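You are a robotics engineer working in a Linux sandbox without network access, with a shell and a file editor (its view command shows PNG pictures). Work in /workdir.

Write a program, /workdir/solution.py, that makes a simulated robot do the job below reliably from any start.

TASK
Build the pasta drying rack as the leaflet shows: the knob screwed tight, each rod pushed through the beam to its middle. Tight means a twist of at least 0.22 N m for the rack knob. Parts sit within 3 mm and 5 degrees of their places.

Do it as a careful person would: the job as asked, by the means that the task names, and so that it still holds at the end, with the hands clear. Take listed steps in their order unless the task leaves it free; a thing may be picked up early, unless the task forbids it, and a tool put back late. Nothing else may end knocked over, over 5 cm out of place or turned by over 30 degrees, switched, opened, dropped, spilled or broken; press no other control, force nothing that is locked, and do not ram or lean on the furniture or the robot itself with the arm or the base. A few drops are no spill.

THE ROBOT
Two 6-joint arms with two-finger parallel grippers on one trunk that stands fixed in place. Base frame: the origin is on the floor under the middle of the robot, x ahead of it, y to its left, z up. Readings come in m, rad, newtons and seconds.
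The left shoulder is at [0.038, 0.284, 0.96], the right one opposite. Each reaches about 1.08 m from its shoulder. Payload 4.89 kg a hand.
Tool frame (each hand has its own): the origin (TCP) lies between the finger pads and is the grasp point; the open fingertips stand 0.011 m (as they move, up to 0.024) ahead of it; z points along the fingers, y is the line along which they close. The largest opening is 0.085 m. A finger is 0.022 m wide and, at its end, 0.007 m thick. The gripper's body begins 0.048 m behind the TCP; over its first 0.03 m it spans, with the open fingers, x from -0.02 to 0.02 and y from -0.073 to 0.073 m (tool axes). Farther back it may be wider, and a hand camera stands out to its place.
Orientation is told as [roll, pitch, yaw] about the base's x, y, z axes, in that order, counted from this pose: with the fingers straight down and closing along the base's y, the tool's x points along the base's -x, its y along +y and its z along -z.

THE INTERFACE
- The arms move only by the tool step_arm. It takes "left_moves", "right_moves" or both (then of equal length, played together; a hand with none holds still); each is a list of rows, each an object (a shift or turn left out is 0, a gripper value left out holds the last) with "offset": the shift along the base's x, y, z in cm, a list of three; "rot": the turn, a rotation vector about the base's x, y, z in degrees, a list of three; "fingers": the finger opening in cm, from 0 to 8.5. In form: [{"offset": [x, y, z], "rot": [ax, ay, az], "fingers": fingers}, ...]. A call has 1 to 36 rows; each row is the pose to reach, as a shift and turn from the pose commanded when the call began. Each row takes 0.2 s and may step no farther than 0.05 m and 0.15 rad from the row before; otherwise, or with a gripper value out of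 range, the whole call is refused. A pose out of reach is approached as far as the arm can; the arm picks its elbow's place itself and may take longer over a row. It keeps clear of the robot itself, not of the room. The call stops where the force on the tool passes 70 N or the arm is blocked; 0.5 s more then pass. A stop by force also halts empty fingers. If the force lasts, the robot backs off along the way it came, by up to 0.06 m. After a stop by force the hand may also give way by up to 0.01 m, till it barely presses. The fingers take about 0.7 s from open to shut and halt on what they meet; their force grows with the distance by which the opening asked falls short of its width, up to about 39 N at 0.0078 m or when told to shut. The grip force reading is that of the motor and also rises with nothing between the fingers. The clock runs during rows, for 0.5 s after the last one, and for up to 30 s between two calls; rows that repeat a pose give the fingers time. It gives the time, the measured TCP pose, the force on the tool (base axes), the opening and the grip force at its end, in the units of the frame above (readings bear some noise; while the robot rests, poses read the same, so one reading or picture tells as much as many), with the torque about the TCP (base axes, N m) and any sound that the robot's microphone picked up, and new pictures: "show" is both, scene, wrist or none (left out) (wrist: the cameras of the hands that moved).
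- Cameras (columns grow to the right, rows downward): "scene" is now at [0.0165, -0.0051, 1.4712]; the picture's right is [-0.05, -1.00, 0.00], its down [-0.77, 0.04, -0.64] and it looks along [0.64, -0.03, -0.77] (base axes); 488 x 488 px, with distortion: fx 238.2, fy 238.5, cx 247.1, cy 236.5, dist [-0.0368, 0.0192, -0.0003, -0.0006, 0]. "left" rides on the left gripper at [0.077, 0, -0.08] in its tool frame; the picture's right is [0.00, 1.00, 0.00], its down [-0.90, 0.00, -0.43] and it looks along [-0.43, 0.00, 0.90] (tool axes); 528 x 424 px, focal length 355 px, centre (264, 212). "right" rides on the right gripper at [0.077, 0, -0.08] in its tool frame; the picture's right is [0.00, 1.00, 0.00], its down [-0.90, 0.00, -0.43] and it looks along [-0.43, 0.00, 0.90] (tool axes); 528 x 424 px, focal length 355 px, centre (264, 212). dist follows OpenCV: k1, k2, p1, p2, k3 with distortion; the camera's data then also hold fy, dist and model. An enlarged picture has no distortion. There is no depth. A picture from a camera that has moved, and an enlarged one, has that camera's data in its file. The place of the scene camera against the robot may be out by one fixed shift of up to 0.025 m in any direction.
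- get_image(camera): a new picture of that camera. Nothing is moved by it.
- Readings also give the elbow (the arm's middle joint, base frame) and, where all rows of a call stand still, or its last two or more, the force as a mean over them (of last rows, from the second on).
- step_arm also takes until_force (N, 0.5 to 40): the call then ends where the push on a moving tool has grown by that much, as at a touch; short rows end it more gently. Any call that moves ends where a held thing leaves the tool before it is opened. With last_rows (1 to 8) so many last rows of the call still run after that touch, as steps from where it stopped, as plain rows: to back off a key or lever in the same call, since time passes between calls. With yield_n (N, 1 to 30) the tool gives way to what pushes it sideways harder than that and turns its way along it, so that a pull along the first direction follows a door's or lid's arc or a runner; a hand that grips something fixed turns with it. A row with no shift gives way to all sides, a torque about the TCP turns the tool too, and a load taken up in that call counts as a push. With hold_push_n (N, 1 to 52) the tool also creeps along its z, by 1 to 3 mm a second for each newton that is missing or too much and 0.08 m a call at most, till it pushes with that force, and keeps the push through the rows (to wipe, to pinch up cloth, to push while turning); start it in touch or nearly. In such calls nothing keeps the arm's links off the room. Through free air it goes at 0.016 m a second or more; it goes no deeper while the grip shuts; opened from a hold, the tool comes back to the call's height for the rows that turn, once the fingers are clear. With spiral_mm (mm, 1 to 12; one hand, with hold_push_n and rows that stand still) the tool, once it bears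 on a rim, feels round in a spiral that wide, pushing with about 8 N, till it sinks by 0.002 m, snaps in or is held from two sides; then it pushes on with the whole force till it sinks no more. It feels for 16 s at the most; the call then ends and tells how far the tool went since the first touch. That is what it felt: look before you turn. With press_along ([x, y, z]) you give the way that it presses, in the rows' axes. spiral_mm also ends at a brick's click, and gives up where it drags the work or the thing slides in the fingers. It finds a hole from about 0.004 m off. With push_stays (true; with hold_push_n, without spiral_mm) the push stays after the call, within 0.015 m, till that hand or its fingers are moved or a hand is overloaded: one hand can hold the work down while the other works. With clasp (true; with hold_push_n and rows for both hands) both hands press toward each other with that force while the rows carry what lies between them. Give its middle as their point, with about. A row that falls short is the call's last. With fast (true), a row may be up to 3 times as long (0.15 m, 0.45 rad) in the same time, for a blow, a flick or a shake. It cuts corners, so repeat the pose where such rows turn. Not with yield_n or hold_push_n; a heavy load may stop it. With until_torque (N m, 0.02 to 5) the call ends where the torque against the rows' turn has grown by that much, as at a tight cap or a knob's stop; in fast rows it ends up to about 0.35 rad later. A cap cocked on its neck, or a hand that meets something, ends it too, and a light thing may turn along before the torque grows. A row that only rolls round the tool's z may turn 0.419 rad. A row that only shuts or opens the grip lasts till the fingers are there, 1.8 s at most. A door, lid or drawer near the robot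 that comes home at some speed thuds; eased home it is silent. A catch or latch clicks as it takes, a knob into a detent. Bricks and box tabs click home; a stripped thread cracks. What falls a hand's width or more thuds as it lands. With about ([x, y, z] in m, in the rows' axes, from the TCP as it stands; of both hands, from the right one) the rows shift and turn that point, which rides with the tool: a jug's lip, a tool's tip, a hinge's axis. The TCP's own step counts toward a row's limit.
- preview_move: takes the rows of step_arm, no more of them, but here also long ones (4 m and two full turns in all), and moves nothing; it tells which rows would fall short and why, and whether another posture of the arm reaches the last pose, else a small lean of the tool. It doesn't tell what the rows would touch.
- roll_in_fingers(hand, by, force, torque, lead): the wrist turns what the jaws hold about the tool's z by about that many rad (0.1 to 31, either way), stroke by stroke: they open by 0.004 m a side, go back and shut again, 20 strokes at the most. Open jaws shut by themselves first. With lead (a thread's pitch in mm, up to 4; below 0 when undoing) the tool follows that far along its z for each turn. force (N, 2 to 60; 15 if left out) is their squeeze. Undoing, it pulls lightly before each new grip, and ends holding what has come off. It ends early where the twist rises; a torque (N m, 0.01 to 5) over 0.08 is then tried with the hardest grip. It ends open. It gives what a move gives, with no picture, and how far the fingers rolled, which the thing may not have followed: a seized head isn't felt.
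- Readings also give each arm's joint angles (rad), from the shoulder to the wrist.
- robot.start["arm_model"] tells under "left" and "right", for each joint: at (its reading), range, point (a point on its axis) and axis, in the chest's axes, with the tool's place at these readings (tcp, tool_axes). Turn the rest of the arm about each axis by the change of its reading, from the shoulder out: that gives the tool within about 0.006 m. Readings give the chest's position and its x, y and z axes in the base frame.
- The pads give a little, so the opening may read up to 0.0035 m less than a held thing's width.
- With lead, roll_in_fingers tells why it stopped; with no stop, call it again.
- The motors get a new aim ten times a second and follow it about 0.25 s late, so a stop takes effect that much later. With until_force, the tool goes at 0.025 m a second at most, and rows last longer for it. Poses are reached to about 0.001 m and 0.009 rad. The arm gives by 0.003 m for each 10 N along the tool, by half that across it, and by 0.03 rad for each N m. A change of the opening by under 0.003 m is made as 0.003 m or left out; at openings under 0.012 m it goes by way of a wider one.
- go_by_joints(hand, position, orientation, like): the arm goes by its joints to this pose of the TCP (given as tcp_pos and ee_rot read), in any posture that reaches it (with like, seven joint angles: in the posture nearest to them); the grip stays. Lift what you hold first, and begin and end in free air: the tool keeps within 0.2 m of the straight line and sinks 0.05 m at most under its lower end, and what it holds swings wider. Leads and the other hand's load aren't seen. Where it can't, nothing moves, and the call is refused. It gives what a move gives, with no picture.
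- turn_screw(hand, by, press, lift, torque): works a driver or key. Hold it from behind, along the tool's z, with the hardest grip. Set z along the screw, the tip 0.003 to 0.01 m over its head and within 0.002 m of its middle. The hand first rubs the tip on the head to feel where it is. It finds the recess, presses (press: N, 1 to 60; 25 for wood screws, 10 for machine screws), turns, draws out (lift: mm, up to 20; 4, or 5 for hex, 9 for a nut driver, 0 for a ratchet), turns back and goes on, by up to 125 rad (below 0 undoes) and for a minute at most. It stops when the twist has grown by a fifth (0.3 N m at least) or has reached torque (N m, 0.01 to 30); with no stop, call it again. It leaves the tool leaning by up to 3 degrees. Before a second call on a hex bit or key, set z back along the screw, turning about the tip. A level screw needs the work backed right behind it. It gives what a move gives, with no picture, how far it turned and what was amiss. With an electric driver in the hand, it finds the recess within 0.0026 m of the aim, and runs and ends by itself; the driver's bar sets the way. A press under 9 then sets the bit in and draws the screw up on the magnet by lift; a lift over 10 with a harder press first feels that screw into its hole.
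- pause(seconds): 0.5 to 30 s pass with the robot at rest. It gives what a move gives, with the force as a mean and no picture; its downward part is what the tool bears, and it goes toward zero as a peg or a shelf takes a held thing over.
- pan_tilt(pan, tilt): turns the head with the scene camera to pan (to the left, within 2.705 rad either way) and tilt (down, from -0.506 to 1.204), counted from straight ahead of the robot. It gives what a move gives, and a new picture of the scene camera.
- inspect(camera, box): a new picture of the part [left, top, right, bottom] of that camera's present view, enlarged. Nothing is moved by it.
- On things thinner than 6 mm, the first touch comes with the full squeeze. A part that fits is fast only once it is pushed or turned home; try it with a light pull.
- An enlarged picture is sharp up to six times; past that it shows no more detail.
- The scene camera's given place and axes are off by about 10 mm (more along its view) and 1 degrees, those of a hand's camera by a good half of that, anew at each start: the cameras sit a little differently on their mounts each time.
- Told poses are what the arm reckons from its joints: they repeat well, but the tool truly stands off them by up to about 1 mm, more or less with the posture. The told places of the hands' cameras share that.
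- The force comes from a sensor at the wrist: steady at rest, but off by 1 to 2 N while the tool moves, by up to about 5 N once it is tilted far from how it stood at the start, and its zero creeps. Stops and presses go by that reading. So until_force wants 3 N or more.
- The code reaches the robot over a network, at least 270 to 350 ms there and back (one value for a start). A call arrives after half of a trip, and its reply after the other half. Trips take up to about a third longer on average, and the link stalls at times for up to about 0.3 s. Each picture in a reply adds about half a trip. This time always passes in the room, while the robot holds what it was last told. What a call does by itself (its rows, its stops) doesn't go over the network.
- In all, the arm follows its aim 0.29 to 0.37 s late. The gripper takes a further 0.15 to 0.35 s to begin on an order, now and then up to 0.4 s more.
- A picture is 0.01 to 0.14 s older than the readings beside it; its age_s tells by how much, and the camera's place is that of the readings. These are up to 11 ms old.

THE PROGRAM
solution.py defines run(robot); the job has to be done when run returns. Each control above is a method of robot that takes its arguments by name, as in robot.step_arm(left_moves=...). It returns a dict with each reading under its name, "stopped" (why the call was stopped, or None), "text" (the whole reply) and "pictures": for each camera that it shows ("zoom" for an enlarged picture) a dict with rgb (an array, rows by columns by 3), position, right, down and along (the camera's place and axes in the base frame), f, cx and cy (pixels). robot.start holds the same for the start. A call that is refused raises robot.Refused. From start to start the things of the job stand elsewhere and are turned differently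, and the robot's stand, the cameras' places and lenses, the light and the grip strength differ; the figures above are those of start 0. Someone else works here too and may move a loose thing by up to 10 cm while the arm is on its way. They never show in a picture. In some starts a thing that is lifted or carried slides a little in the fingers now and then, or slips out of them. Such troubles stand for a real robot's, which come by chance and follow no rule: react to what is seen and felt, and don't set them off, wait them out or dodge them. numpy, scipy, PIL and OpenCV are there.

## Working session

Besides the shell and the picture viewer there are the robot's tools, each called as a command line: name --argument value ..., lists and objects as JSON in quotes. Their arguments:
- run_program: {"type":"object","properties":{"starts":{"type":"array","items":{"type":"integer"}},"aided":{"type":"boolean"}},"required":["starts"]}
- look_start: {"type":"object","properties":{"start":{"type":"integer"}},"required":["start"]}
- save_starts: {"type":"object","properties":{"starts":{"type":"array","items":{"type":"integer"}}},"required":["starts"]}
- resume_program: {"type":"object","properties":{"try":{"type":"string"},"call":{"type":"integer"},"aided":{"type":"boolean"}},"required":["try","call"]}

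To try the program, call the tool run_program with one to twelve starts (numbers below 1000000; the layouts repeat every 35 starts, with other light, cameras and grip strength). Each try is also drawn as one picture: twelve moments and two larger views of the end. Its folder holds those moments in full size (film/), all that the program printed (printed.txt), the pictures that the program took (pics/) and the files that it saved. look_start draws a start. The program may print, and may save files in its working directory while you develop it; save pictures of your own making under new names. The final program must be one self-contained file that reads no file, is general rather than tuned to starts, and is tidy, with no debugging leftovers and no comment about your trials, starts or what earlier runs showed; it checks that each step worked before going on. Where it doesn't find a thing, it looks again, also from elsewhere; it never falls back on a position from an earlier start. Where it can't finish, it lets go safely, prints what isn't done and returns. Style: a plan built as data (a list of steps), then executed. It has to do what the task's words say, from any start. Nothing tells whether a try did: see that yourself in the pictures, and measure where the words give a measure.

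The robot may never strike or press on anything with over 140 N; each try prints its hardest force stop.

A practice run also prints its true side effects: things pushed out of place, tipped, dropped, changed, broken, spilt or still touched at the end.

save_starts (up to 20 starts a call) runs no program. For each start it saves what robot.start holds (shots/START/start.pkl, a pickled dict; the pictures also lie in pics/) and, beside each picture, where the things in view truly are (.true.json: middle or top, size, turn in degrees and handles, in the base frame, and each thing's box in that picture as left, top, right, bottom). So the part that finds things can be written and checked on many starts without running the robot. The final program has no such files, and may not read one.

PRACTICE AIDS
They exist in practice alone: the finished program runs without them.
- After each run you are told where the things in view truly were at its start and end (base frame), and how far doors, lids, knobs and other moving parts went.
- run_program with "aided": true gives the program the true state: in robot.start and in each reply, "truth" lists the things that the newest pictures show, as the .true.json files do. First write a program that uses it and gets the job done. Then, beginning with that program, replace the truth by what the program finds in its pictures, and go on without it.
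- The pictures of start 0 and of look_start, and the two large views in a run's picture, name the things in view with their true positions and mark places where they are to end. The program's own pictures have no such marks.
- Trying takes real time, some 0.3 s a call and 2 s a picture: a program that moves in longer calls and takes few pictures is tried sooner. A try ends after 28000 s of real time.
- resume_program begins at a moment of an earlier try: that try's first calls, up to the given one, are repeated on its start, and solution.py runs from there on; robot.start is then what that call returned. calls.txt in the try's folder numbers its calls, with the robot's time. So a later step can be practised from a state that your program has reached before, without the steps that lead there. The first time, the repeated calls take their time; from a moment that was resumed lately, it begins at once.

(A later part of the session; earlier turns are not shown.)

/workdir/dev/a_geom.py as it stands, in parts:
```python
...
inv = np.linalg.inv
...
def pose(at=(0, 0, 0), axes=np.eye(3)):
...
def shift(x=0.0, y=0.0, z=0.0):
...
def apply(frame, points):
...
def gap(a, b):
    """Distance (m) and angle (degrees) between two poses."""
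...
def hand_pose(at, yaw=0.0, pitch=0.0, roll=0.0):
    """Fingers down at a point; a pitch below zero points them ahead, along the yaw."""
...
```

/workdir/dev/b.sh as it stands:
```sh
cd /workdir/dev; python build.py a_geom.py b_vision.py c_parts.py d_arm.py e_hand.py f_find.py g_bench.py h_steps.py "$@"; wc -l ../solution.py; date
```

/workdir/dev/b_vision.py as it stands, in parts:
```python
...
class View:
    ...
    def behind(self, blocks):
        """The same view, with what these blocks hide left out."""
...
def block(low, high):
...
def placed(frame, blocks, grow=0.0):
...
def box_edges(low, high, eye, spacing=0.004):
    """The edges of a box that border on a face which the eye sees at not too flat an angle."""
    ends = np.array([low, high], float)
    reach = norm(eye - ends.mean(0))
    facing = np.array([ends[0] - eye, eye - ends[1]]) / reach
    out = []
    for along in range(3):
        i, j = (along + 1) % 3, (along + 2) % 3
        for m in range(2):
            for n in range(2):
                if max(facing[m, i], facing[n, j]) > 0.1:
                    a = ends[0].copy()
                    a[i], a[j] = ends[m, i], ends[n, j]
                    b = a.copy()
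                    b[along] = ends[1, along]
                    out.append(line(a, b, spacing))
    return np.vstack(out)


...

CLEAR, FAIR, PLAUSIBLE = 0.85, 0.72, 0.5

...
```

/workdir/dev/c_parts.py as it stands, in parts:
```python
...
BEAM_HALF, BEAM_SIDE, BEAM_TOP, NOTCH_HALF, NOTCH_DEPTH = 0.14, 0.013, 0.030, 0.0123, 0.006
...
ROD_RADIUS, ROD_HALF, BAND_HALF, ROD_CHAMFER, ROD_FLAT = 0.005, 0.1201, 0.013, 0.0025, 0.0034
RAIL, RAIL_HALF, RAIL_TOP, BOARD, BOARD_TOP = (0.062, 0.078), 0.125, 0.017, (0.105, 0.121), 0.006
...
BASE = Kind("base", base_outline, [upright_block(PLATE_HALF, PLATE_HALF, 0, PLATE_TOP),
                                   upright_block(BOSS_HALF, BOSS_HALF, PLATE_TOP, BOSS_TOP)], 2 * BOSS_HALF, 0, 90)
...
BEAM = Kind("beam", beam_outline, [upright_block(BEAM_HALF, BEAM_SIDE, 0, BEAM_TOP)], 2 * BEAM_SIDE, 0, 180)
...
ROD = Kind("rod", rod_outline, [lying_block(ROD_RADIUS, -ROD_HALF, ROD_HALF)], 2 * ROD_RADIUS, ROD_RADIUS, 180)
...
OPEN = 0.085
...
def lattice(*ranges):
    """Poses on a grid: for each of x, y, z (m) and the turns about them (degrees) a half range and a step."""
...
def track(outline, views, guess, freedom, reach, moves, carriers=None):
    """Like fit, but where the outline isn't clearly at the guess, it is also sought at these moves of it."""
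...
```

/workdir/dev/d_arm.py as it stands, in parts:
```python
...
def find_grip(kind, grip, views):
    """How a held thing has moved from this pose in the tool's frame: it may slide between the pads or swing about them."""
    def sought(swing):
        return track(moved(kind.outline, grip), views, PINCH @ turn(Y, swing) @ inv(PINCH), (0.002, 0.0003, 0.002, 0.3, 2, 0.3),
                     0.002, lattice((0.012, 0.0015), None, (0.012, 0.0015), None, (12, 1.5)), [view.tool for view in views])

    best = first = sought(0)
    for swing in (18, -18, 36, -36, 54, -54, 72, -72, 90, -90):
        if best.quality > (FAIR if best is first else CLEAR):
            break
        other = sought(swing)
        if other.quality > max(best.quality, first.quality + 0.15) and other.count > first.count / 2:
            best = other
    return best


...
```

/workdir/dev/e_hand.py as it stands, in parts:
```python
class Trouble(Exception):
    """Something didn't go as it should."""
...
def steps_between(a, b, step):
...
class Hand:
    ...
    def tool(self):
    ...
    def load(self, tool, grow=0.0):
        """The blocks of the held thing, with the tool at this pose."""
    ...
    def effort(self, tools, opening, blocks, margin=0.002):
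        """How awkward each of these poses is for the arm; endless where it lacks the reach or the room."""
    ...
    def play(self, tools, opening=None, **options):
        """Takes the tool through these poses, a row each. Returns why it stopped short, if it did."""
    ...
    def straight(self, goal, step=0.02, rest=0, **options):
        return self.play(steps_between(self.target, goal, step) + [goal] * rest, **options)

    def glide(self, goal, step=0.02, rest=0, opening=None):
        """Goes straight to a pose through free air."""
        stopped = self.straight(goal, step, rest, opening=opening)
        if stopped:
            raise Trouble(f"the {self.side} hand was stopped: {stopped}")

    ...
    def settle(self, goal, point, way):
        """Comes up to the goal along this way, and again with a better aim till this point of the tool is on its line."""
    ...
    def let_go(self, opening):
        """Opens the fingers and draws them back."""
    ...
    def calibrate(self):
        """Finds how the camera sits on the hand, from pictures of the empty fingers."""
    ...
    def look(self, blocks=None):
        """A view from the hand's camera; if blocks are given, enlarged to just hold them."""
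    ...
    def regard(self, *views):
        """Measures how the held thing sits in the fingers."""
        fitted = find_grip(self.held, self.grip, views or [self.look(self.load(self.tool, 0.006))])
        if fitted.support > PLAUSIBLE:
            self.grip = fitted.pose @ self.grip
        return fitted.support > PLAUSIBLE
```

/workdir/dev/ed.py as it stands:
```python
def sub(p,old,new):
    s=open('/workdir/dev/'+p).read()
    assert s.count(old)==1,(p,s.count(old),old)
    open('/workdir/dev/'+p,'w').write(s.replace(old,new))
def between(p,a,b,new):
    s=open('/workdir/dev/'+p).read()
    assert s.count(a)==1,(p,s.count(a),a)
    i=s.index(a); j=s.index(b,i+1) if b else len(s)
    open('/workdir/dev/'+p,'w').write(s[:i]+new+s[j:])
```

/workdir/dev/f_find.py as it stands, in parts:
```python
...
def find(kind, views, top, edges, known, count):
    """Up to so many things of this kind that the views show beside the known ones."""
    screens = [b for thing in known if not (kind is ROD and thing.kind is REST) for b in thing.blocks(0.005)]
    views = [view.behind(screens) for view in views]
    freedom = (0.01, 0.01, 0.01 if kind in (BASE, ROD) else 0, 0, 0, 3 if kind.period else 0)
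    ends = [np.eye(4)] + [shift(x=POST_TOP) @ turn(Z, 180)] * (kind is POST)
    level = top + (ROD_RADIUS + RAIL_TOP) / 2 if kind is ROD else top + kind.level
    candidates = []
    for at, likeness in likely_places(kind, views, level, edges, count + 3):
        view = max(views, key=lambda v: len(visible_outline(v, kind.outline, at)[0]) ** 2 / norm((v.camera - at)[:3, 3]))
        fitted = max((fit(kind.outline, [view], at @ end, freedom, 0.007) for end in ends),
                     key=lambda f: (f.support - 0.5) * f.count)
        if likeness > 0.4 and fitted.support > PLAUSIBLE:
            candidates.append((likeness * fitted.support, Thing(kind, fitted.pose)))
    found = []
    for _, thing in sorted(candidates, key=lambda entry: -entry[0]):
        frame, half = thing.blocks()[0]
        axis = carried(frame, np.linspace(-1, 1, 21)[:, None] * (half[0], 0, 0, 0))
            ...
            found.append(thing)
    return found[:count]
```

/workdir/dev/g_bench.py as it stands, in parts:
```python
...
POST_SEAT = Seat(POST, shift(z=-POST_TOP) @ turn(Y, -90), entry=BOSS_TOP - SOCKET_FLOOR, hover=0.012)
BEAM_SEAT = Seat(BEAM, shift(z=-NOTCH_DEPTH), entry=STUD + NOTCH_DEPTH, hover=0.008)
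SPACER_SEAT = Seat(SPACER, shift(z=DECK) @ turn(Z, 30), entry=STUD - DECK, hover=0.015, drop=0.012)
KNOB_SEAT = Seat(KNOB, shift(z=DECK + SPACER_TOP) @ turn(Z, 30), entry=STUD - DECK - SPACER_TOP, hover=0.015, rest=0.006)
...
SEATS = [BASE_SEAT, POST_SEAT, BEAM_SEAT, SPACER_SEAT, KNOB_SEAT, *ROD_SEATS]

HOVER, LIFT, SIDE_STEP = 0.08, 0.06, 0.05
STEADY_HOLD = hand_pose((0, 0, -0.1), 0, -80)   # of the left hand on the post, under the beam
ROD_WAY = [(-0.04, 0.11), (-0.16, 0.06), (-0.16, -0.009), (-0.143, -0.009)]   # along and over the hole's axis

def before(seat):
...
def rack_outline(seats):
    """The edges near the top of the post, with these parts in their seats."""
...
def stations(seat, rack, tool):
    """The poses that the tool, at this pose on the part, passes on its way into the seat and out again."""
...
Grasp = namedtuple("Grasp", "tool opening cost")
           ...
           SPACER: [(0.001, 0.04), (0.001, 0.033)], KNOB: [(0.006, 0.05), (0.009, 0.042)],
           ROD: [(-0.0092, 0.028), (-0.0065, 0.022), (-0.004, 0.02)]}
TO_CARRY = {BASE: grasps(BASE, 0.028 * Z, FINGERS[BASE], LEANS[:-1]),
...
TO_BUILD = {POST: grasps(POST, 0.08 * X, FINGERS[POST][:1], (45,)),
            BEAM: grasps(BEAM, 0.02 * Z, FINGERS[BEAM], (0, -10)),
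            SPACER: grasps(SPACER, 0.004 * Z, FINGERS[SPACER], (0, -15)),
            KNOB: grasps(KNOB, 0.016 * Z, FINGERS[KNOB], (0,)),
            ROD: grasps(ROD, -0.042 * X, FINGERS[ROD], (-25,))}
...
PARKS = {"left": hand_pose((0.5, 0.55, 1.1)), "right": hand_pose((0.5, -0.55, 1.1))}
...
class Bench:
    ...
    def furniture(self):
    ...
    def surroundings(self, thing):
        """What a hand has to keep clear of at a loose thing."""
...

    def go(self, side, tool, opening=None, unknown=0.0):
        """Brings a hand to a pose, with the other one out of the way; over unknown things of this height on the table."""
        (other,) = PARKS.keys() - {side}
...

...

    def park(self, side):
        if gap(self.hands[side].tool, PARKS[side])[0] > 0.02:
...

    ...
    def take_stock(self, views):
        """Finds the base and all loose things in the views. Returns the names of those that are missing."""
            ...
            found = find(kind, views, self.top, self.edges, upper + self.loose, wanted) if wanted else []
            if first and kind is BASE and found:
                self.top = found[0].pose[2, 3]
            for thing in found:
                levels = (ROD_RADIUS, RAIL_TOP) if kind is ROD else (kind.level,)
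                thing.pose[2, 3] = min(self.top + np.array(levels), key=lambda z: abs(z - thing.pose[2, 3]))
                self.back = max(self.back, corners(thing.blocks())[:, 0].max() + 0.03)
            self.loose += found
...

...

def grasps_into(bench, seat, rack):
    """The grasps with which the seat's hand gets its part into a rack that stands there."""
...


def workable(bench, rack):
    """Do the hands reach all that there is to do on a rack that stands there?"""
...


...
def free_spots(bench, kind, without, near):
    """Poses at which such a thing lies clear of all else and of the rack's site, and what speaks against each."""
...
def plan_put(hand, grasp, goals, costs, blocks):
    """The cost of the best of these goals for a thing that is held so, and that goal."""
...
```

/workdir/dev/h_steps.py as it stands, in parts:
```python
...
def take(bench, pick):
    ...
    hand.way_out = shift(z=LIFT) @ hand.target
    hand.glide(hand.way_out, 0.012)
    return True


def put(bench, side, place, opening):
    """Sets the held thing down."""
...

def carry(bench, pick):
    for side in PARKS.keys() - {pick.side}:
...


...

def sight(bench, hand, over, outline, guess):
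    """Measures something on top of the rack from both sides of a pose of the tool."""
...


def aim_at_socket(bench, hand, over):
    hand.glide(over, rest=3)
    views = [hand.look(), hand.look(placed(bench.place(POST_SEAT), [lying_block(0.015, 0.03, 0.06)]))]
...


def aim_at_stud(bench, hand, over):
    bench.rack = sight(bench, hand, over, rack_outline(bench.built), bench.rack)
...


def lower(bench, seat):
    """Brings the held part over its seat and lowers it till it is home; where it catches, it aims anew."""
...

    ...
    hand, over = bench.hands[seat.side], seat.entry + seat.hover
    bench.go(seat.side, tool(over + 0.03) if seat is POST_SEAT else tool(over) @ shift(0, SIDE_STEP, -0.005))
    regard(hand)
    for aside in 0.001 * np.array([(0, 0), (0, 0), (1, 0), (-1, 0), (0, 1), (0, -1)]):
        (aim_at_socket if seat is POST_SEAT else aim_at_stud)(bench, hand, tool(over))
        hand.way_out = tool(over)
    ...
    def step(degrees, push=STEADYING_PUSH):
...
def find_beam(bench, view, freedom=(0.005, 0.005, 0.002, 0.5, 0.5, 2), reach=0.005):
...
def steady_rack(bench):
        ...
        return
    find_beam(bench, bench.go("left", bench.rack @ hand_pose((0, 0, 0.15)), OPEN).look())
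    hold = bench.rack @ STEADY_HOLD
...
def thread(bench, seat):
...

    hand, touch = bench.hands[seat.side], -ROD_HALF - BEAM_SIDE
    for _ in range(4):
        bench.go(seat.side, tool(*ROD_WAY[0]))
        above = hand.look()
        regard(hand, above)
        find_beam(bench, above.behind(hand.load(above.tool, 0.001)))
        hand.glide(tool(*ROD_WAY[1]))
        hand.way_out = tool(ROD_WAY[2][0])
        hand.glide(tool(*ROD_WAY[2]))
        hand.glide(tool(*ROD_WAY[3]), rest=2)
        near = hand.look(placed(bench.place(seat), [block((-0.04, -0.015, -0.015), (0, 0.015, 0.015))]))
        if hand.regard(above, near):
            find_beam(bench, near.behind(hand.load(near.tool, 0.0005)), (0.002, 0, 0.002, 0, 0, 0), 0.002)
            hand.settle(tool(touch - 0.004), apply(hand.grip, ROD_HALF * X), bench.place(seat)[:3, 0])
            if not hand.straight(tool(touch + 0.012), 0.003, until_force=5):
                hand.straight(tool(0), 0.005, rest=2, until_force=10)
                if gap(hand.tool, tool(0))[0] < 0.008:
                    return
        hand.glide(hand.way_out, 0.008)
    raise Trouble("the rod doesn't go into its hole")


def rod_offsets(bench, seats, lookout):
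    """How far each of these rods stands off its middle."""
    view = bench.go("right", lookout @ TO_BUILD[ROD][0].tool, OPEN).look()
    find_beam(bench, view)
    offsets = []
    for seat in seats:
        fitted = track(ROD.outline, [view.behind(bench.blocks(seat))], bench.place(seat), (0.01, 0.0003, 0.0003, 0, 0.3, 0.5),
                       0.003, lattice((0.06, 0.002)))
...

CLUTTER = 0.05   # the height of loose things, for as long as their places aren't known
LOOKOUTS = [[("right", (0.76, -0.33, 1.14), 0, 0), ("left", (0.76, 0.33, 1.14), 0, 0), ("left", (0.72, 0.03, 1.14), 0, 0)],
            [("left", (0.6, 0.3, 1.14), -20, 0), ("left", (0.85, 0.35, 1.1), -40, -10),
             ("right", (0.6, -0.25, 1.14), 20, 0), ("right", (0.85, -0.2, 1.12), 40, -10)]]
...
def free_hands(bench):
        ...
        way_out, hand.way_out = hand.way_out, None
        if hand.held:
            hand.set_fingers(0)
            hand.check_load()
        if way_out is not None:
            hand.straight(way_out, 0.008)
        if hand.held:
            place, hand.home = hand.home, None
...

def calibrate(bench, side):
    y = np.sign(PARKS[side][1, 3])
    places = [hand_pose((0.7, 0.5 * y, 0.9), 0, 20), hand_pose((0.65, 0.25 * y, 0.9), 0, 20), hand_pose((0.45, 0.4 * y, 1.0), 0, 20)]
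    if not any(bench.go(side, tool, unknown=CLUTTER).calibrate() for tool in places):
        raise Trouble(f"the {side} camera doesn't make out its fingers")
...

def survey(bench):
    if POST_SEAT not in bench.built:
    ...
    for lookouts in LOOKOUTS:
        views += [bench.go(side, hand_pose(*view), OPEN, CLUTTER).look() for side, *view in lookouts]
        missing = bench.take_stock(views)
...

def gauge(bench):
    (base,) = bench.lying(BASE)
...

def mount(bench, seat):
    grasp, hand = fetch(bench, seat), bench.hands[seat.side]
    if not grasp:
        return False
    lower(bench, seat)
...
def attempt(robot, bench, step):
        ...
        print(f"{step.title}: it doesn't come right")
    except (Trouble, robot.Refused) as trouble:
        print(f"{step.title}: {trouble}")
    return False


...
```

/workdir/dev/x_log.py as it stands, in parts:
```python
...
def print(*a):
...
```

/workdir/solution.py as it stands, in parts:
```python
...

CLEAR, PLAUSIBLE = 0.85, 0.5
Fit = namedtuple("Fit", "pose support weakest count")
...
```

View /workdir/pics/m.png

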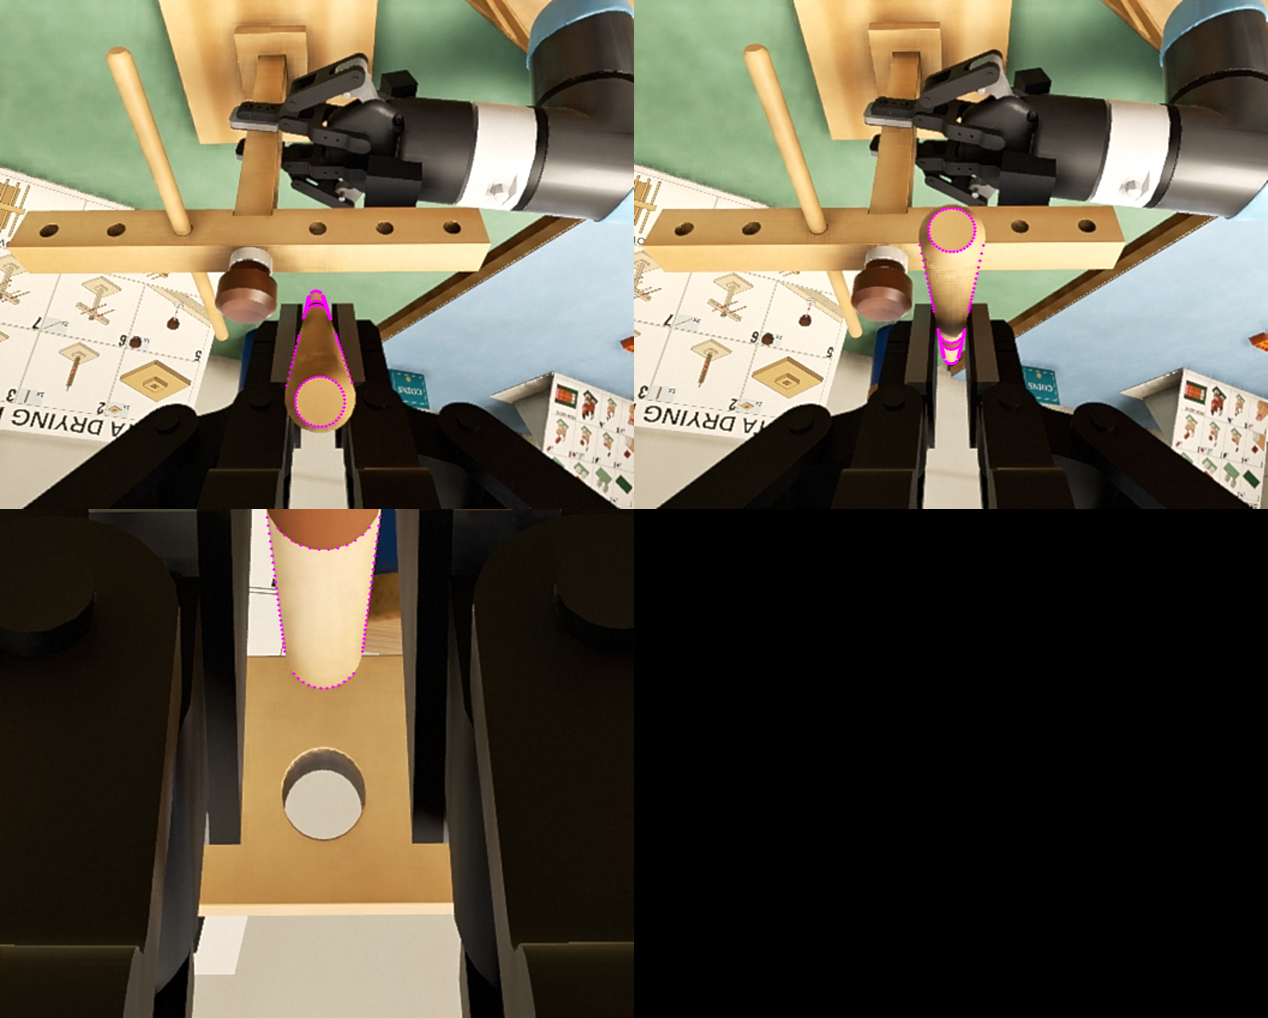

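```bash
cd /workdir/dev; export OMP_NUM_THREADS=1 OPENBLAS_NUM_THREADS=1; (python t_swing.py all '019_start[12]' > /tmp/a.txt &  python t_swing.py all '019_start[37]' > /tmp/b.txt; wait); cat /tmp/a.txt /tmp/b.txt | cut -c5-
```

```text
Traceback (most recent call last):
  File "/workdir/dev/t_swing.py", line 25, in <module>
    f=find_grip(k,inv(e)@g,[v]); err=inv(g)@f.pose@inv(e)@g
  File "sol", line 563, in find_grip
  File "sol", line 556, in sought
  File "sol", line 530, in track
  File "sol", line 273, in fit
  File "sol", line 248, in pixels_per_metre
  File "sol", line 217, in visible_outline
  File "sol", line 197, in moved_outline
  File "sol", line 329, in beam_outline
  File "sol", line 173, in box_edges
ValueError: need at least one array to concatenate
Traceback (most recent call last):
  File "/workdir/dev/t_swing.py", line 25, in <module>
    f=find_grip(k,inv(e)@g,[v]); err=inv(g)@f.pose@inv(e)@g
  File "sol", line 563, in find_grip
  File "sol", line 556, in sought
  File "sol", line 530, in track
  File "sol", line 273, in fit
  File "sol", line 248, in pixels_per_metre
  File "sol", line 217, in visible_outline
  File "sol", line 197, in moved_outline
  File "sol", line 322, in post_outline
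  File "sol", line 173, in box_edges
ValueError: need at least one array to concatenate
```

```bash
cd /workdir/dev; export OMP_NUM_THREADS=1 OPENBLAS_NUM_THREADS=1; python - <<'E'
from ed import *
sub('b_vision.py','''    facing = np.array([ends[0] - eye, eye - ends[1]]) / reach
    out = []
''','''    facing = np.array([ends[0] - eye, eye - ends[1]]) / reach
    out = [np.zeros((0, 6))]
''')
E
(python t_swing.py all '019_start[12]' > /tmp/a.txt &  python t_swing.py all '019_start[37]' > /tmp/b.txt; wait); cat /tmp/a.txt /tmp/b.txt | cut -c5-
```

```text
start1/v041.pkl beam S1.00 W1.00  [-27] 0.0/0.0(1.00) [-20] 0.0/0.0(1.00) [-24] 0.0/0.0(1.00) 1.8s
start1/v053.pkl post S0.99 W0.99  [-28] 2.6/0.0(1.00)! [20] 8.3/0.0(0.99)! [17] 6.2/0.0(0.99)! 0.7s
start1/v065.pkl knob S0.92 W0.91 [-0.2 -0.  -2.5] [-0.   0.2  0. ] [19] 0.0/0.0(0.90) [35] 0.0/0.0(0.89) [15] 0.0/0.0(0.90) 1.5s
start1/v077.pkl spac S0.93 W0.91  [-31] 0.0/0.0(0.91) [42] 0.0/0.0(0.92) [12] 0.0/0.0(0.91) 2.0s
start1/v090.pkl base S0.87 W0.86  [-30] 0.0/0.0(0.86) [27] 0.0/0.0(0.86) [38] 0.0/0.0(0.86) 4.8s
start1/v107.pkl post S0.96 W0.96 [ 3.7 -0.   1.3] [-0.  -0.7  0. ] [-38] 0.5/0.5(0.96) [-39] 0.6/0.6(0.96) [-19] 0.6/0.6(0.96) 3.6s
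start1/v142.pkl beam S1.00 W0.99  [35] 0.0/0.0(0.99) [-32] 0.0/0.0(0.99) [15] 0.0/0.0(0.99) 1.6s
start1/v161.pkl spac S0.95 W0.93  [30] 0.0/0.1(0.93) [-42] 0.0/0.0(0.93) [-18] 0.0/0.0(0.93) 2.7s
start1/v179.pkl knob S0.95 W0.93  [39] 0.0/0.0(0.93) [23] 0.0/0.0(0.93) [-16] 0.0/0.0(0.94) 1.5s
start1/v231.pkl rod S0.93 W0.92  [24] 0.0/0.0(0.92) [23] 0.0/0.0(0.92) [-40] 0.0/0.0(0.92) 4.2s
start1/v254.pkl rod S0.95 W0.89 [-10.6  -0.    9.3] [ 0.1 36.9  0.2] [-21] 0.0/0.0(0.89) [-18] 0.0/0.0(0.89) [-19] 0.0/0.0(0.89) 5.6s
start2/v040.pkl beam S1.00 W1.00  [-23] 0.0/0.0(1.00) [25] 0.0/0.0(1.00) [-22] 0.0/0.0(1.00) 0.9s
start2/v053.pkl post S1.00 W1.00  [13] 5.4/0.1(1.00)! [20] 4.7/0.0(1.00)! [37] 1.4/0.1(1.00)! 0.4s
start2/v066.pkl knob S0.88 W0.85  [-42] 0.0/0.0(0.87) [12] 0.0/0.0(0.85) [27] 0.0/0.0(0.84) 5.8s
start2/v080.pkl base S0.89 W0.85  [-36] 0.0/0.0(0.87) [-24] 0.0/0.0(0.86) [-14] 0.0/0.0(0.86) 5.8s
start2/v097.pkl post S1.00 W1.00 [-0.5 -0.  -2. ] [-0.1  0.3  0. ] [-18] 0.2/0.1(1.00) [44] 0.2/0.2(1.00) [-20] 0.2/0.1(1.00) 1.4s
start2/v112.pkl beam S1.00 W1.00  [17] 0.0/0.1(1.00) [-32] 0.1/0.1(1.00) [27] 0.1/0.1(1.00) 0.7s
start2/v134.pkl spac S0.90 W0.87  [19] 0.0/0.0(0.88) [17] 0.0/0.0(0.87) [-44] 0.0/0.0(0.88) 2.0s
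start2/v140.pkl spac S0.92 W0.89  [31] 0.0/0.0(0.89) [-36] 0.0/0.0(0.89) [-23] 0.0/0.1(0.89) 2.0s
start2/v152.pkl knob S0.90 W0.88  [29] 0.0/0.0(0.85) [31] 0.0/0.0(0.85) [-20] 0.0/0.0(0.89) 1.0s
start2/v220.pkl rod S0.95 W0.91  [-12] 0.0/0.0(0.91) [-28] 0.0/0.0(0.91) [16] 0.0/0.0(0.91) 2.4s
start2/v245.pkl rod S0.98 W0.97  [-43] 15.7/33.3(0.75)! [-15] 0.0/0.0(0.97) [-11] 0.0/0.0(0.97) 1.5s
start3/v041.pkl post S1.00 W1.00  [-27] 68.7/38.1(0.10)! [-20] 8.7/0.0(1.00)! [-24] 11.2/0.1(1.00)! 4.8s
start3/v053.pkl knob S0.95 W0.92  [-28] 0.0/0.0(0.92) [20] 0.0/0.0(0.92) [17] 0.0/0.0(0.92) 1.9s
start3/v067.pkl base S0.92 W0.93  [19] 0.0/0.0(0.92) [35] 0.0/0.0(0.92) [15] 0.0/0.0(0.92) 2.3s
start3/v084.pkl post S1.00 W1.00 [ 0.1  0.1 -2.8] [ 0.1 -0.  -0.1] [-31] 0.1/0.0(1.00) [42] 0.1/0.3(1.00) [12] 0.1/0.1(1.00) 1.2s
start3/v101.pkl beam S0.95 W0.92  [-30] 6.0/30.0(0.08)! [27] 0.0/0.0(0.92) [38] 0.0/0.1(0.97) 4.1s
start3/v107.pkl beam S1.00 W1.00  [-38] 0.0/0.0(1.00) [-39] 0.0/0.0(1.00) [-19] 0.0/0.0(1.00) 3.2s
start3/v123.pkl spac S0.96 W0.93  [35] 0.0/0.0(0.93) [-32] 0.0/0.1(0.93) [15] 0.0/0.1(0.93) 2.4s
start3/v129.pkl spac S0.94 W0.89  [30] 0.0/0.0(0.89) [-42] 0.0/0.0(0.89) [-18] 0.0/0.0(0.89) 1.9s
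start3/v143.pkl knob S0.86 W0.79  [39] 0.0/0.0(0.79) [23] 0.0/0.0(0.77) [-16] 0.0/0.0(0.80) 4.7s
start3/v198.pkl rod S0.96 W0.93  [24] 0.0/0.0(0.96) [23] 0.0/0.0(0.93) [-40] 0.0/0.0(0.93) 4.0s
start3/v222.pkl rod S0.97 W0.92  [-21] 0.0/0.0(0.92) [-18] 0.0/0.0(0.92) [-19] 0.0/0.0(0.93) 4.5s
start7/v040.pkl post S0.99 W0.99  [-23] 1.3/0.0(1.00)! [25] 1.8/0.0(0.99)! [-22] 1.0/0.0(0.99) 1.5s
start7/v052.pkl knob S0.95 W0.94  [13] 0.0/0.0(0.94) [20] 0.0/0.0(0.93) [37] 0.0/0.0(0.92) 1.4s
start7/v064.pkl spac S0.84 W0.79  [-42] 0.0/0.1(0.80) [12] 0.1/0.1(0.80) [27] 0.0/0.1(0.79) 4.9s
start7/v077.pkl base S0.92 W0.92  [-36] 0.1/0.0(0.90) [-24] 0.0/0.0(0.92) [-14] 0.0/0.0(0.92) 4.2s
start7/v093.pkl post S1.00 W1.00  [-18] 0.3/0.3(1.00) [44] 0.1/0.1(1.00) [-20] 0.2/0.3(1.00) 1.5s
start7/v125.pkl beam S0.99 W0.99  [17] 0.0/0.0(0.99) [-32] 0.0/0.0(0.99) [27] 0.0/0.0(0.99) 0.8s
start7/v131.pkl beam S0.99 W0.99  [19] 0.0/0.0(0.99) [17] 0.0/0.0(0.99) [-44] 0.0/0.0(0.99) 1.6s
start7/v144.pkl spac S0.98 W0.98  [31] 0.0/0.0(0.97) [-36] 0.0/0.1(0.97) [-23] 0.0/0.0(0.97) 1.2s
start7/v162.pkl knob S0.84 W0.80  [29] 0.0/0.0(0.79) [31] 0.0/0.0(0.79) [-20] 0.0/0.0(0.81) 7.9s
start7/v215.pkl rod S0.97 W0.94  [-12] 0.0/0.0(0.94) [-28] 0.0/0.0(0.94) [16] 0.0/0.0(0.94) 3.7s
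start7/v236.pkl rod S0.99 W0.96  [-43] 9.4/34.3(0.74)! [-15] 0.0/0.0(0.96) [-11] 0.0/0.0(0.96) 2.1s
```

```bash
cd /workdir/dev; export OMP_NUM_THREADS=1 OPENBLAS_NUM_THREADS=1; python - <<'E'
from ed import *
sub('b_vision.py','CLEAR, FAIR, PLAUSIBLE = 0.85, 0.72, 0.5','CLEAR, PLAUSIBLE = 0.85, 0.5')
sub('d_arm.py','''        if best.quality > (FAIR if best is first else CLEAR):
            break
        other = sought(swing)
        if other.quality > max(best.quality, first.quality + 0.15) and other.count > first.count / 2:
''','''        if best.quality > CLEAR:
            break
        other = sought(swing)
        if other.quality > max(best.quality, first.quality + 0.1) and other.count > 30:
''')
sub('e_hand.py','''        if fitted.support > PLAUSIBLE:
            self.grip = fitted.pose @ self.grip
        return fitted.support > PLAUSIBLE
''','''        if fitted.quality > PLAUSIBLE:
            self.grip = fitted.pose @ self.grip
        return fitted.quality > PLAUSIBLE
''')
# phantom rods
sub('f_find.py','''        if likeness > 0.4 and fitted.support > PLAUSIBLE:
''','''        levels = top + np.array([ROD_RADIUS, RAIL_TOP] if kind is ROD else [kind.level])
        if kind is not BASE:
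            fitted.pose[2, 3] = min(levels, key=lambda z: abs(z - fitted.pose[2, 3]))
        if likeness > 0.4 and fitted.support > PLAUSIBLE:
''')
sub('g_bench.py','''                levels = (ROD_RADIUS, RAIL_TOP) if kind is ROD else (kind.level,)
                thing.pose[2, 3] = min(self.top + np.array(levels), key=lambda z: abs(z - thing.pose[2, 3]))
''','''''')
sub('g_bench.py','''            if first and kind is BASE and found:
                self.top = found[0].pose[2, 3]
''','''            if kind is BASE and found:
                self.top = found[0].pose[2, 3] = found[0].pose[2, 3] if first else self.top
''')
sub('g_bench.py','ROD: [(-0.0092, 0.028), (-0.0065, 0.022), (-0.004, 0.02)]}','ROD: [(-0.0138, 0.028), (-0.009, 0.024), (-0.004, 0.02)]}')
between('g_bench.py','    def go(self, side, tool, opening=None, unknown=0.0):','    def park(self, side):','''    def clutter(self):
        """A block that covers all that may lie on the table, for as long as it isn't known."""
        return [block((0.5, -1.2, 0.6), (1.5, 1.2, self.top + 0.05))]

    def go(self, side, tool, opening=None, avoid=()):
        """Brings a hand to a pose, with the other one out of the way."""
        (other,) = PARKS.keys() - {side}
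        if not self.hands[other].steadying:
            self.park(other)
        self.travel(side, tool, opening, avoid)
        return self.hands[side]

    def travel(self, side, tool, opening=None, avoid=()):
        hand, (other,) = self.hands[side], [hand for hand in self.hands.values() if hand.side != side]
        if hand.steadying:
            hand.let_go(0.06)
        table = block((0.5, -1.2, 0.6), (1.5, 1.2, self.top))
        hand.travel(tool, [table, *self.furniture(), *self.blocks(), *other.blocks(other.angles), *avoid], opening)

''')
between('g_bench.py','def grasps_into(bench, seat, rack):','def workable','''def serves(bench, seat, rack, tool, opening):
    """Does the seat's hand, at this pose on its part, get it into a rack that stands there?"""
    blocks = bench.furniture() + [b for other in before(seat) for b in other.blocks(rack, -0.003)]
    return np.isfinite(bench.hands[seat.side].effort(stations(seat, rack, tool), opening, blocks, 0)).all()


def grasps_into(bench, seat, rack):
    return [grasp for grasp in TO_BUILD[seat.kind] if serves(bench, seat, rack, grasp.tool, grasp.opening)]


''')
sub('h_steps.py','''CLUTTER = 0.05   # the height of loose things, for as long as their places aren't known
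''','')
sub('h_steps.py','bench.go(side, tool, unknown=CLUTTER)','bench.go(side, tool, avoid=bench.clutter())')
sub('h_steps.py','OPEN, CLUTTER).look()','OPEN, bench.clutter()).look()')
E
grep -n "regard" h_steps.py; sed -n 1,60p dry.py
```

```text
55:    hand.regard()
91:def regard(hand, *views):
92:    if not hand.regard(*views):
112:    regard(hand, *views)
123:    regard(hand)
136:    regard(hand)
145:            hand.regard(hand.look().behind(POST_SEAT.blocks(bench.rack, 0.002)[1:]))
217:        regard(hand, above)
224:        if hand.regard(above, near):
"""Runs the program against a perfect kinematic robot without pictures, on the surveyed layouts."""
import sys,os,pickle,time,traceback
G={}; exec(compile(''.join(open(f'/workdir/dev/{f}.py').read() for f in 'a_geom b_vision c_parts d_arm e_hand f_find g_bench h_steps'.split()),'sol','exec'),G); globals().update(G)
np.set_printoptions(precision=3,suppress=True,linewidth=170)
KINDS={k.name:k for k in (BASE,REST,BEAM,POST,ROD,KNOB,SPACER)}
class Fake:
    class Refused(Exception): pass
    def __init__(s,rd):
        s.start=rd; s.rd=dict(rd); s.arm={h:Arm(rd['arm_model'][h],rd['chest position']) for h in('left','right')}
        s.T={h:pose(rd[h+'_tcp_pos'],Rotation.from_euler('xyz',rd[h+'_ee_rot']).as_matrix())@DOWN for h in s.arm}
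        s.t=0; s.pics=0; s.width=0; s.tq=0; s.notes=[]; s.floor=None; s.least=9
    def reply(s,**k):
        for h,T in s.T.items():
            s.rd[h+'_tcp_pos']=T[:3,3].tolist(); s.rd[h+'_ee_rot']=Rotation.from_matrix((T@DOWN)[:3,:3]).as_euler('xyz').tolist()
            s.rd[h+'_joint angles']=np.insert(s.arm[h].solve([T])[0][0],2,0).tolist(); s.rd[h+'_torque']=[0,0,s.tq]; s.rd[h+'_mean force']=[0,0,0]
        s.t+=0.85
        return {**s.rd,'stopped':None,'text':'',**k}
    def step_arm(s,**kw):
        for h in s.T:
            T0=s.T[h]; assert len(kw.get(h+'_moves',[]))<=36
            for r in kw.get(h+'_moves',[]):
                T=pose(T0[:3,3]+np.array(r.get('offset',[0,0,0]))/100,cv2.Rodrigues(np.radians(r.get('rot',[0.,0,0])))[0]@T0[:3,:3])
                d,a=gap(T,s.T[h]); assert d<0.05 and a<8.59,(d,a)
                s.t+=max(0.2,d/0.025 if 'until_force' in kw else 0)
                if 'hold_push_n' in kw: s.tq+=a*0.01
                q,ok=s.arm[h].solve([T])
                if not ok[0]: s.notes.append(f'OUT OF REACH {h} {T[:3,3]} {q}')
                s.least=min(s.least,q[0,2])
                s.T[h]=T
                if 'fingers' in r: s.rd[h+'_opening']=r['fingers']/100 or (0.024 if h=='left' and T[2,2]>-0.3 else s.width)
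        return s.reply()
    def pause(s,**kw): return s.reply()
    def roll_in_fingers(s,**kw): s.t+=160; return s.reply(stopped='twist')
    def pic(s,h):
        C=s.T[h]@NOMINAL_MOUNT; s.pics+=1; s.t+=0.5
        return dict(rgb=np.zeros((424,528,3),np.uint8),f=355,cx=264,cy=212,position=C[:3,3],right=C[:3,0],down=C[:3,1],along=C[:3,2])
    def get_image(s,camera): return dict(pictures={camera:s.pic(camera)},text='',stopped=None)
    def inspect(s,camera,box): return dict(pictures={'zoom':s.pic(camera)},text='',stopped=None)
G['track']=lambda o,v,guess,*a:Fit(guess,1.0,1.0,100)
G['hand_dummy']=0
G['find_mount']=lambda shots:(NOMINAL_MOUNT,1.0)
_close,_carry=close_on,carry
def P(T): return '(%.2f %.2f %d)'%(T[0,3],T[1,3],heading(T[:,0]))
def dry(st,lay=None,verbose=False):
    lay=lay or pickle.load(open(f'/workdir/dev/lay/{st}.pkl','rb'))
    r=Fake(pickle.load(open(f'/workdir/shots/{st}/start.pkl','rb'))); B=[]; snaps=[]
    def stock(b,views):
        if b.edges is None:
            B.append(b); b.top,b.edges,b.back=lay['top'],lay['edges'],lay['back']; b.loose=[Thing(KINDS[n],p) for n,p in lay['loose']]
            snaps.append([(t.kind.name,t.pose) for t in b.loose])
        elif b.rack is not None and not b.built and not b.lying(BASE): b.loose.append(Thing(BASE,b.place(BASE_SEAT)))
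        return []
    Bench.take_stock=stock
    def close(hand,kind,place,grasp):
        r.width=kind.width; r.tq=0; _close(hand,kind,place,grasp)
        tilt=np.degrees(np.arccos(min(1,-hand.tool[2,2])))+0.3
        if kind is ROD: r.notes.append('r%d%s'%(tilt,'' if grasp.opening>0.025 else '!%d'%(1000*grasp.opening)))
        elif grasp.opening<FINGERS[kind][0][1]: r.notes.append('tight')
        if kind is POST and abs(tilt-45)<1 and B[0].built and len(snaps)==1: snaps.append([(t.kind.name,t.pose) for t in B[0].loose]+[('base',B[0].place(BASE_SEAT))])
    def car(b,p):
```

```bash
cd /workdir/dev; export OMP_NUM_THREADS=1 OPENBLAS_NUM_THREADS=1; python - <<'E'
from ed import *
sub('e_hand.py','''        return self.play(steps_between(self.target, goal, step) + [goal] * rest, **options)
''','''        """Goes straight to a pose, or from each to the next of several."""
        way = [self.target, *np.reshape(goal, (-1, 4, 4))]
        return self.play([p for a, b in zip(way, way[1:]) for p in steps_between(a, b, step)] + way[-1:] * rest, **options)
''')
sub('e_hand.py','"""Goes straight to a pose through free air."""','"""The same through free air."""')
sub('h_steps.py','''    hand.glide(hand.way_out, 0.012)
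    return True
''','''    hand.glide(hand.way_out, 0.012, rest=1)
    hand.regard()
    return True
''')
between('h_steps.py','def regard(hand, *views):','def sight(','''def regard(bench, seat, *views):
    """Measures how the part for this seat sits in the fingers, and makes sure that it can be brought in so."""
    hand = bench.hands[seat.side]
    if not hand.regard(*views):
        raise Trouble(f"the {seat.kind.name} isn't to be seen in the fingers")
    turned = min(gap(inv(grasp.tool), hand.grip)[1] for grasp in TO_BUILD[seat.kind])
    if turned > 25 or turned > 5 and not serves(bench, seat, bench.rack, inv(hand.grip), hand.opening):
        raise Trouble(f"the {seat.kind.name} has turned too far in the fingers")


''')
sub('h_steps.py','def aim_at_socket(bench, hand, over):\n','def aim_at_socket(bench, seat, over):\n    hand = bench.hands[seat.side]\n')
sub('h_steps.py','''    regard(hand, *views)
''','''    regard(bench, seat, *views)
''')
between('h_steps.py','def aim_at_stud(','def lower(','''def aim_at_stud(bench, seat, over):
    hand = bench.hands[seat.side]
    bench.rack = sight(bench, hand, over, rack_outline(bench.built), bench.rack)
    hand.glide(over, rest=2)
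    regard(bench, seat)


''')
sub('h_steps.py','''    bench.go(seat.side, tool(over + 0.03) if seat is POST_SEAT else tool(over) @ shift(0, SIDE_STEP, -0.005))
    regard(hand)
''','''    bench.go(seat.side, tool(over + 0.03) if seat is POST_SEAT else tool(over) @ shift(0, SIDE_STEP, -0.005))
    regard(bench, seat)
''')
sub('h_steps.py','aim_at_stud)(bench, hand, tool(over))','aim_at_stud)(bench, seat, tool(over))')
between('h_steps.py','''    hand, touch = bench.hands[seat.side], -ROD_HALF - BEAM_SIDE''','def rod_offsets','''    hand, touch = bench.hands[seat.side], -ROD_HALF - BEAM_SIDE
    over_beam = [b for other in bench.built if other.kind in (BEAM, ROD) for b in other.blocks(shift(z=SAG) @ bench.rack)]
    bench.go(seat.side, tool(*ROD_WAY[0]), avoid=over_beam)
    for _ in range(4):
        above = hand.look()
        regard(bench, seat, above)
        find_beam(bench, above.behind(hand.load(above.tool, 0.001)))
        hand.glide([tool(*station) for station in ROD_WAY], rest=3)
        hand.way_out = tool(*ROD_WAY[2])
        near = hand.look(placed(bench.place(seat), [block((-0.04, -0.015, -0.015), (0, 0.015, 0.015))]))
        if hand.regard(above, near):
            find_beam(bench, near.behind(hand.load(near.tool, 0.0005)), (0.002, 0, 0.002, 0, 0, 0), 0.002)
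            hand.way_out = tool(ROD_WAY[2][0])
            hand.settle(tool(touch - 0.004), apply(hand.grip, ROD_HALF * X), bench.place(seat)[:3, 0])
            if not hand.straight(tool(touch + 0.012), 0.003, until_force=5):
                hand.straight(tool(0), 0.005, rest=2, until_force=10)
                if gap(hand.tool, tool(0))[0] < 0.008:
                    return
        hand.glide(hand.way_out, 0.008, rest=2)
        hand.way_out = None
        regard(bench, seat)
        hand.glide([tool(*station) for station in ROD_WAY[1::-1]], rest=3)
    raise Trouble("the rod doesn't go into its hole")


''')
sub('h_steps.py','(0.01, 0.0003, 0.0003, 0, 0.3, 0.5)','(0.01, 0.0003, 0, 0, 0.3, 0.5)')
sub('g_bench.py','HOVER, LIFT, SIDE_STEP = 0.08, 0.06, 0.05\n','HOVER, LIFT, SIDE_STEP = 0.08, 0.06, 0.05\nSAG = 0.06   # room under a carried rod, in case that it droops\n')
between('h_steps.py','''        if hand.held:
            place, hand.home = hand.home, None''','def calibrate(bench','''        if hand.held:
            lay_down(bench, hand)
    return True


''')
sub('h_steps.py','def carry(bench, pick):','''def lay_down(bench, hand):
    """Lays the held thing back, or on another free spot; if the hand can't set it down flat, just where it is."""
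    hand.regard()
    opening = min(OPEN, hand.held.width + 0.014)
    spots, costs = free_spots(bench, hand.held, None, hand.tool[:3, 3])
    if hand.home is not None:
        spots, costs, hand.home = np.vstack([[hand.home], spots]), np.r_[-1, costs], None
    grasp = Grasp(shift(z=0.004) @ inv(hand.grip), opening, 0)
    place = plan_put(hand, grasp, spots, costs, bench.surroundings(None))[1]
    if place is not None:
        put(bench, hand.side, place, opening)
    elif len(spots):
        way = spots[costs.argmin()][:3, 3] - (hand.tool @ hand.grip)[:3, 3]
        bench.go(hand.side, pose(way * (1, 1, 0)) @ hand.target)
        hand.straight(pose((way[2] - 0.02) * Z) @ hand.target, 0.005, until_force=4)
        hand.let_go(opening)


def carry(bench, pick):''')
between('h_steps.py','def survey(bench):','def gauge(','''def dropped_home(bench, seat):
    """Does the part sit in its seat?"""
    view = bench.go("left", bench.rack @ TOP_VIEW, OPEN, seat.blocks(bench.rack)).look(seat.blocks(bench.rack, 0.03))
    fitted = track(seat.kind.outline, [view], shift(z=seat.rest) @ bench.place(seat), (0.003, 0.003, 0.001, 0.5, 0.5, 1), 0.003,
                   lattice((0.008, 0.002), (0.008, 0.002)))
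    off = inv(bench.place(seat)) @ fitted.pose
    return fitted.quality > 0.7 and off[2, 3] < seat.rest + 0.003


def survey(bench):
    if POST_SEAT not in bench.built:
        bench.built = []
    views, (seat, *_) = [], [seat for seat in SEATS if seat not in bench.built] or [None]
    for lookouts in LOOKOUTS:
        views += [bench.go(side, hand_pose(*view), OPEN, bench.clutter()).look() for side, *view in lookouts]
        missing = bench.take_stock(views)
        if seat in (BEAM_SEAT, SPACER_SEAT, KNOB_SEAT) and missing == [seat.kind.name] and dropped_home(bench, seat):
            bench.built.append(seat)
            return True
        if not missing:
            return True
    raise Trouble(f"not to be found: {', '.join(missing)}")


''')
sub('h_steps.py','bench.go("left", bench.rack @ hand_pose((0, 0, 0.15)), OPEN).look()','bench.go("left", bench.rack @ TOP_VIEW, OPEN).look()')
sub('g_bench.py','STEADY_HOLD = ','TOP_VIEW = hand_pose((0, 0, 0.15))\nSTEADY_HOLD = ')
sub('h_steps.py','''def mount(bench, seat):
''','''def mount(bench, seat):
    if seat in bench.built:
        return True
''')
sub('h_steps.py','''    except (Trouble, robot.Refused) as trouble:
        print(f"{step.title}: {trouble}")''','''    except (Trouble, robot.Refused) as trouble:
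        print(f"{step.title}: {trouble}")
    except (ValueError, IndexError, cv2.error) as error:
        print(f"{step.title}: it can't be worked out ({error})")''')
sub('g_bench.py','''        return [block((0.5, -1.2, 0.6), (1.5, 1.2, self.top + 0.05))]
''','''        return [block((0.5, -1.2, 0.6), (1.5, 1.2, self.top + 0.05))] + (BEAM_SEAT.blocks(self.rack) if self.built else [])
''')
sub('g_bench.py','"""A block that covers all that may lie on the table, for as long as it isn\'t known."""','"""Blocks that cover all places where a part may be, for as long as these aren\'t known."""')
E
sed -n 60,100p dry.py; time (python dry.py 0 1 2 3 4 5 6 7 8 9 > /tmp/a.txt & python dry.py 10 11 12 13 14 15 16 17 18 19 > /tmp/b.txt; wait); cut -c1-330 /tmp/a.txt /tmp/b.txt
```

```text
    def car(b,p):
        r.notes.append('%s:%s%d>%s'%(p.thing.kind.name[:4],p.side[0],np.degrees(np.arccos(-p.grasp.tool[2,2])),P(p.goal))); _carry(b,p)
    G['close_on'],G['carry']=close,car
    out=[]; G['print']=lambda *a:out.append(' '.join(map(str,a)))
    t0=time.process_time(); run(r)
    print(st,'t%d pics%d cpu%d elbow%.2f'%(r.t,r.pics,time.process_time()-t0,r.least),'site',P(B[0].rack) if B[0].rack is not None else None,*r.notes[:16],*[o for o in out[:3] if 'is built' not in o],flush=True)
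    pickle.dump((snaps,lay['edges']),open(f'/tmp/snap{st}.pkl','wb'))
    return not out[:-1] and 'is built' in out[-1]
if __name__=='__main__':
    for st in map(int,sys.argv[1:]): dry(st)
0 t759 pics83 cpu6 elbow0.50 site (0.76 0.06 -45) beam:l0>(0.83 0.30 0) post:l0>(0.97 0.39 165) knob:l0>(0.92 0.21 0) base:l0>(0.76 0.06 -45) r25 r25 r25 r25 r31 r31
1 t809 pics86 cpu9 elbow0.26 site (0.81 0.10 -55) beam:l0>(0.86 0.33 0) post:l0>(0.71 -0.30 89) knob:l0>(0.86 0.42 0) spac:l0>(0.77 0.42 0) base:r14>(0.81 0.10 35) r25 r25 r25 r25 r31 r31
2 t823 pics83 cpu8 elbow0.30 site (0.82 0.15 -45) beam:l0>(0.89 0.33 -29) post:l0>(0.99 0.36 150) knob:l0>(0.74 -0.12 0) base:r27>(0.82 0.15 45) r25 r25 r25 r25 r31 r31
3 t781 pics80 cpu7 elbow0.51 site (0.76 0.06 -45) post:l0>(0.97 0.13 135) knob:l0>(0.71 0.30 0) base:r0>(0.76 0.06 45) r25 r25 r25 r25 r31 r31
4 t815 pics86 cpu10 elbow0.51 site (0.76 0.06 -45) beam:l0>(0.83 0.33 0) post:l0>(0.71 0.42 0) spac:l0>(0.86 0.27 -29) base:r0>(0.76 0.06 45) post:l0>(0.97 0.07 135) r25 r25 r25 r25 r31 r31
5 t776 pics80 cpu9 elbow0.51 site (0.76 0.06 -45) post:l0>(0.74 0.29 59) knob:l0>(0.71 0.42 0) base:r14>(0.76 0.06 45) r25 r25 r25 r25 r31 r31
6 t774 pics80 cpu9 elbow0.47 site (0.76 0.06 -45) beam:l0>(0.83 0.42 0) post:l0>(0.97 0.07 135) base:r0>(0.76 0.06 45) r25 r25 r25 r27 r31 r31
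7 t805 pics83 cpu10 elbow0.25 site (0.81 0.10 -55) post:l14>(0.92 0.21 89) knob:l0>(0.77 0.36 0) spac:l0>(0.83 0.45 0) base:r14>(0.81 0.10 35) r25 r25 r25 r25 r31 r31
8 t808 pics83 cpu9 elbow0.49 site (0.76 0.06 -45) beam:l0>(0.83 0.27 0) post:l0>(0.96 0.36 150) base:r0>(0.76 0.06 45) spac:l27>(0.92 0.18 0) r25 r25 r25 r25 r31 r31
9 t727 pics80 cpu9 elbow0.51 site (0.76 0.06 -45) beam:l0>(0.83 0.24 -15) post:l0>(0.74 0.52 -59) base:l0>(0.76 0.06 -45) r25 r25 r25 r25 r31 r31
10 t777 pics83 cpu9 elbow0.24 site (0.81 0.10 -55) beam:l0>(0.86 0.33 0) post:l0>(1.00 0.48 165) tight base:r14>(0.81 0.10 35) spac:l27>(0.89 0.42 0) r25 r25 r25 r25 r31 r31
11 t721 pics80 cpu6 elbow0.39 site (0.76 0.06 -45) post:l0>(0.83 0.56 -75) base:l0>(0.76 0.06 -45) spac:l27>(0.95 0.45 0) r25 r25 r25 r25 r31 r31
12 t770 pics80 cpu8 elbow0.51 site (0.76 0.06 -45) beam:l0>(0.83 0.42 15) post:l0>(0.69 0.19 45) base:r14>(0.76 0.06 45) r25 r25 r25 r25 r31 r31
13 t773 pics80 cpu8 elbow0.36 site (0.76 0.06 -45) post:l0>(0.71 0.29 59) base:r0>(0.76 0.06 45) knob:l0>(0.83 0.30 0) r25 r25 r25 r25 r31 r31
14 t738 pics80 cpu8 elbow0.50 site (0.76 0.06 -45) post:l0>(1.00 0.16 135) knob:l0>(0.92 0.39 0) base:l14>(0.76 0.06 -45) r25 r25 r25 r25 r31 r31
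15 t750 pics77 cpu9 elbow0.41 site (0.76 0.06 -45) post:l0>(0.68 0.29 59) base:r0>(0.76 0.06 45) r25 r25 r25 r25 r31 r31
16 t776 pics83 cpu9 elbow0.30 site (0.82 0.15 -45) beam:l0>(0.89 0.42 29) post:l0>(0.86 0.64 -119) knob:r0>(0.74 -0.12 0) base:l0>(0.82 0.15 -45) r25 r25 r25 r25 r31 r38!24
17 t741 pics80 cpu9 elbow0.50 site (0.76 0.06 -45) beam:l0>(0.83 0.27 0) post:l0>(0.99 0.39 150) base:l14>(0.76 0.06 -45) r25 r25 r25 r25 r31 r31
18 t825 pics86 cpu8 elbow0.26 site (0.81 0.10 -55) beam:l14>(0.86 0.36 0) post:r0>(0.71 -0.30 89) tight spac:l0>(0.77 0.42 0) base:r14>(0.81 0.10 35) knob:l14>(0.95 0.27 0) r25 r25 r25 r25 r31 r31
19 t784 pics80 cpu8 elbow0.51 site (0.76 0.06 -45) beam:l0>(0.86 0.39 0) post:l0>(0.95 0.07 105) base:r0>(0.76 0.06 45) r25 r25 r25 r25 r31 r31
real	1m31.887s
user	2m57.352s
sys	0m1.359s
```

```bash
cd /workdir/dev; sh b.sh x_log.py
```

```text
1930 ../solution.py
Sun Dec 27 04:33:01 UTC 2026
```

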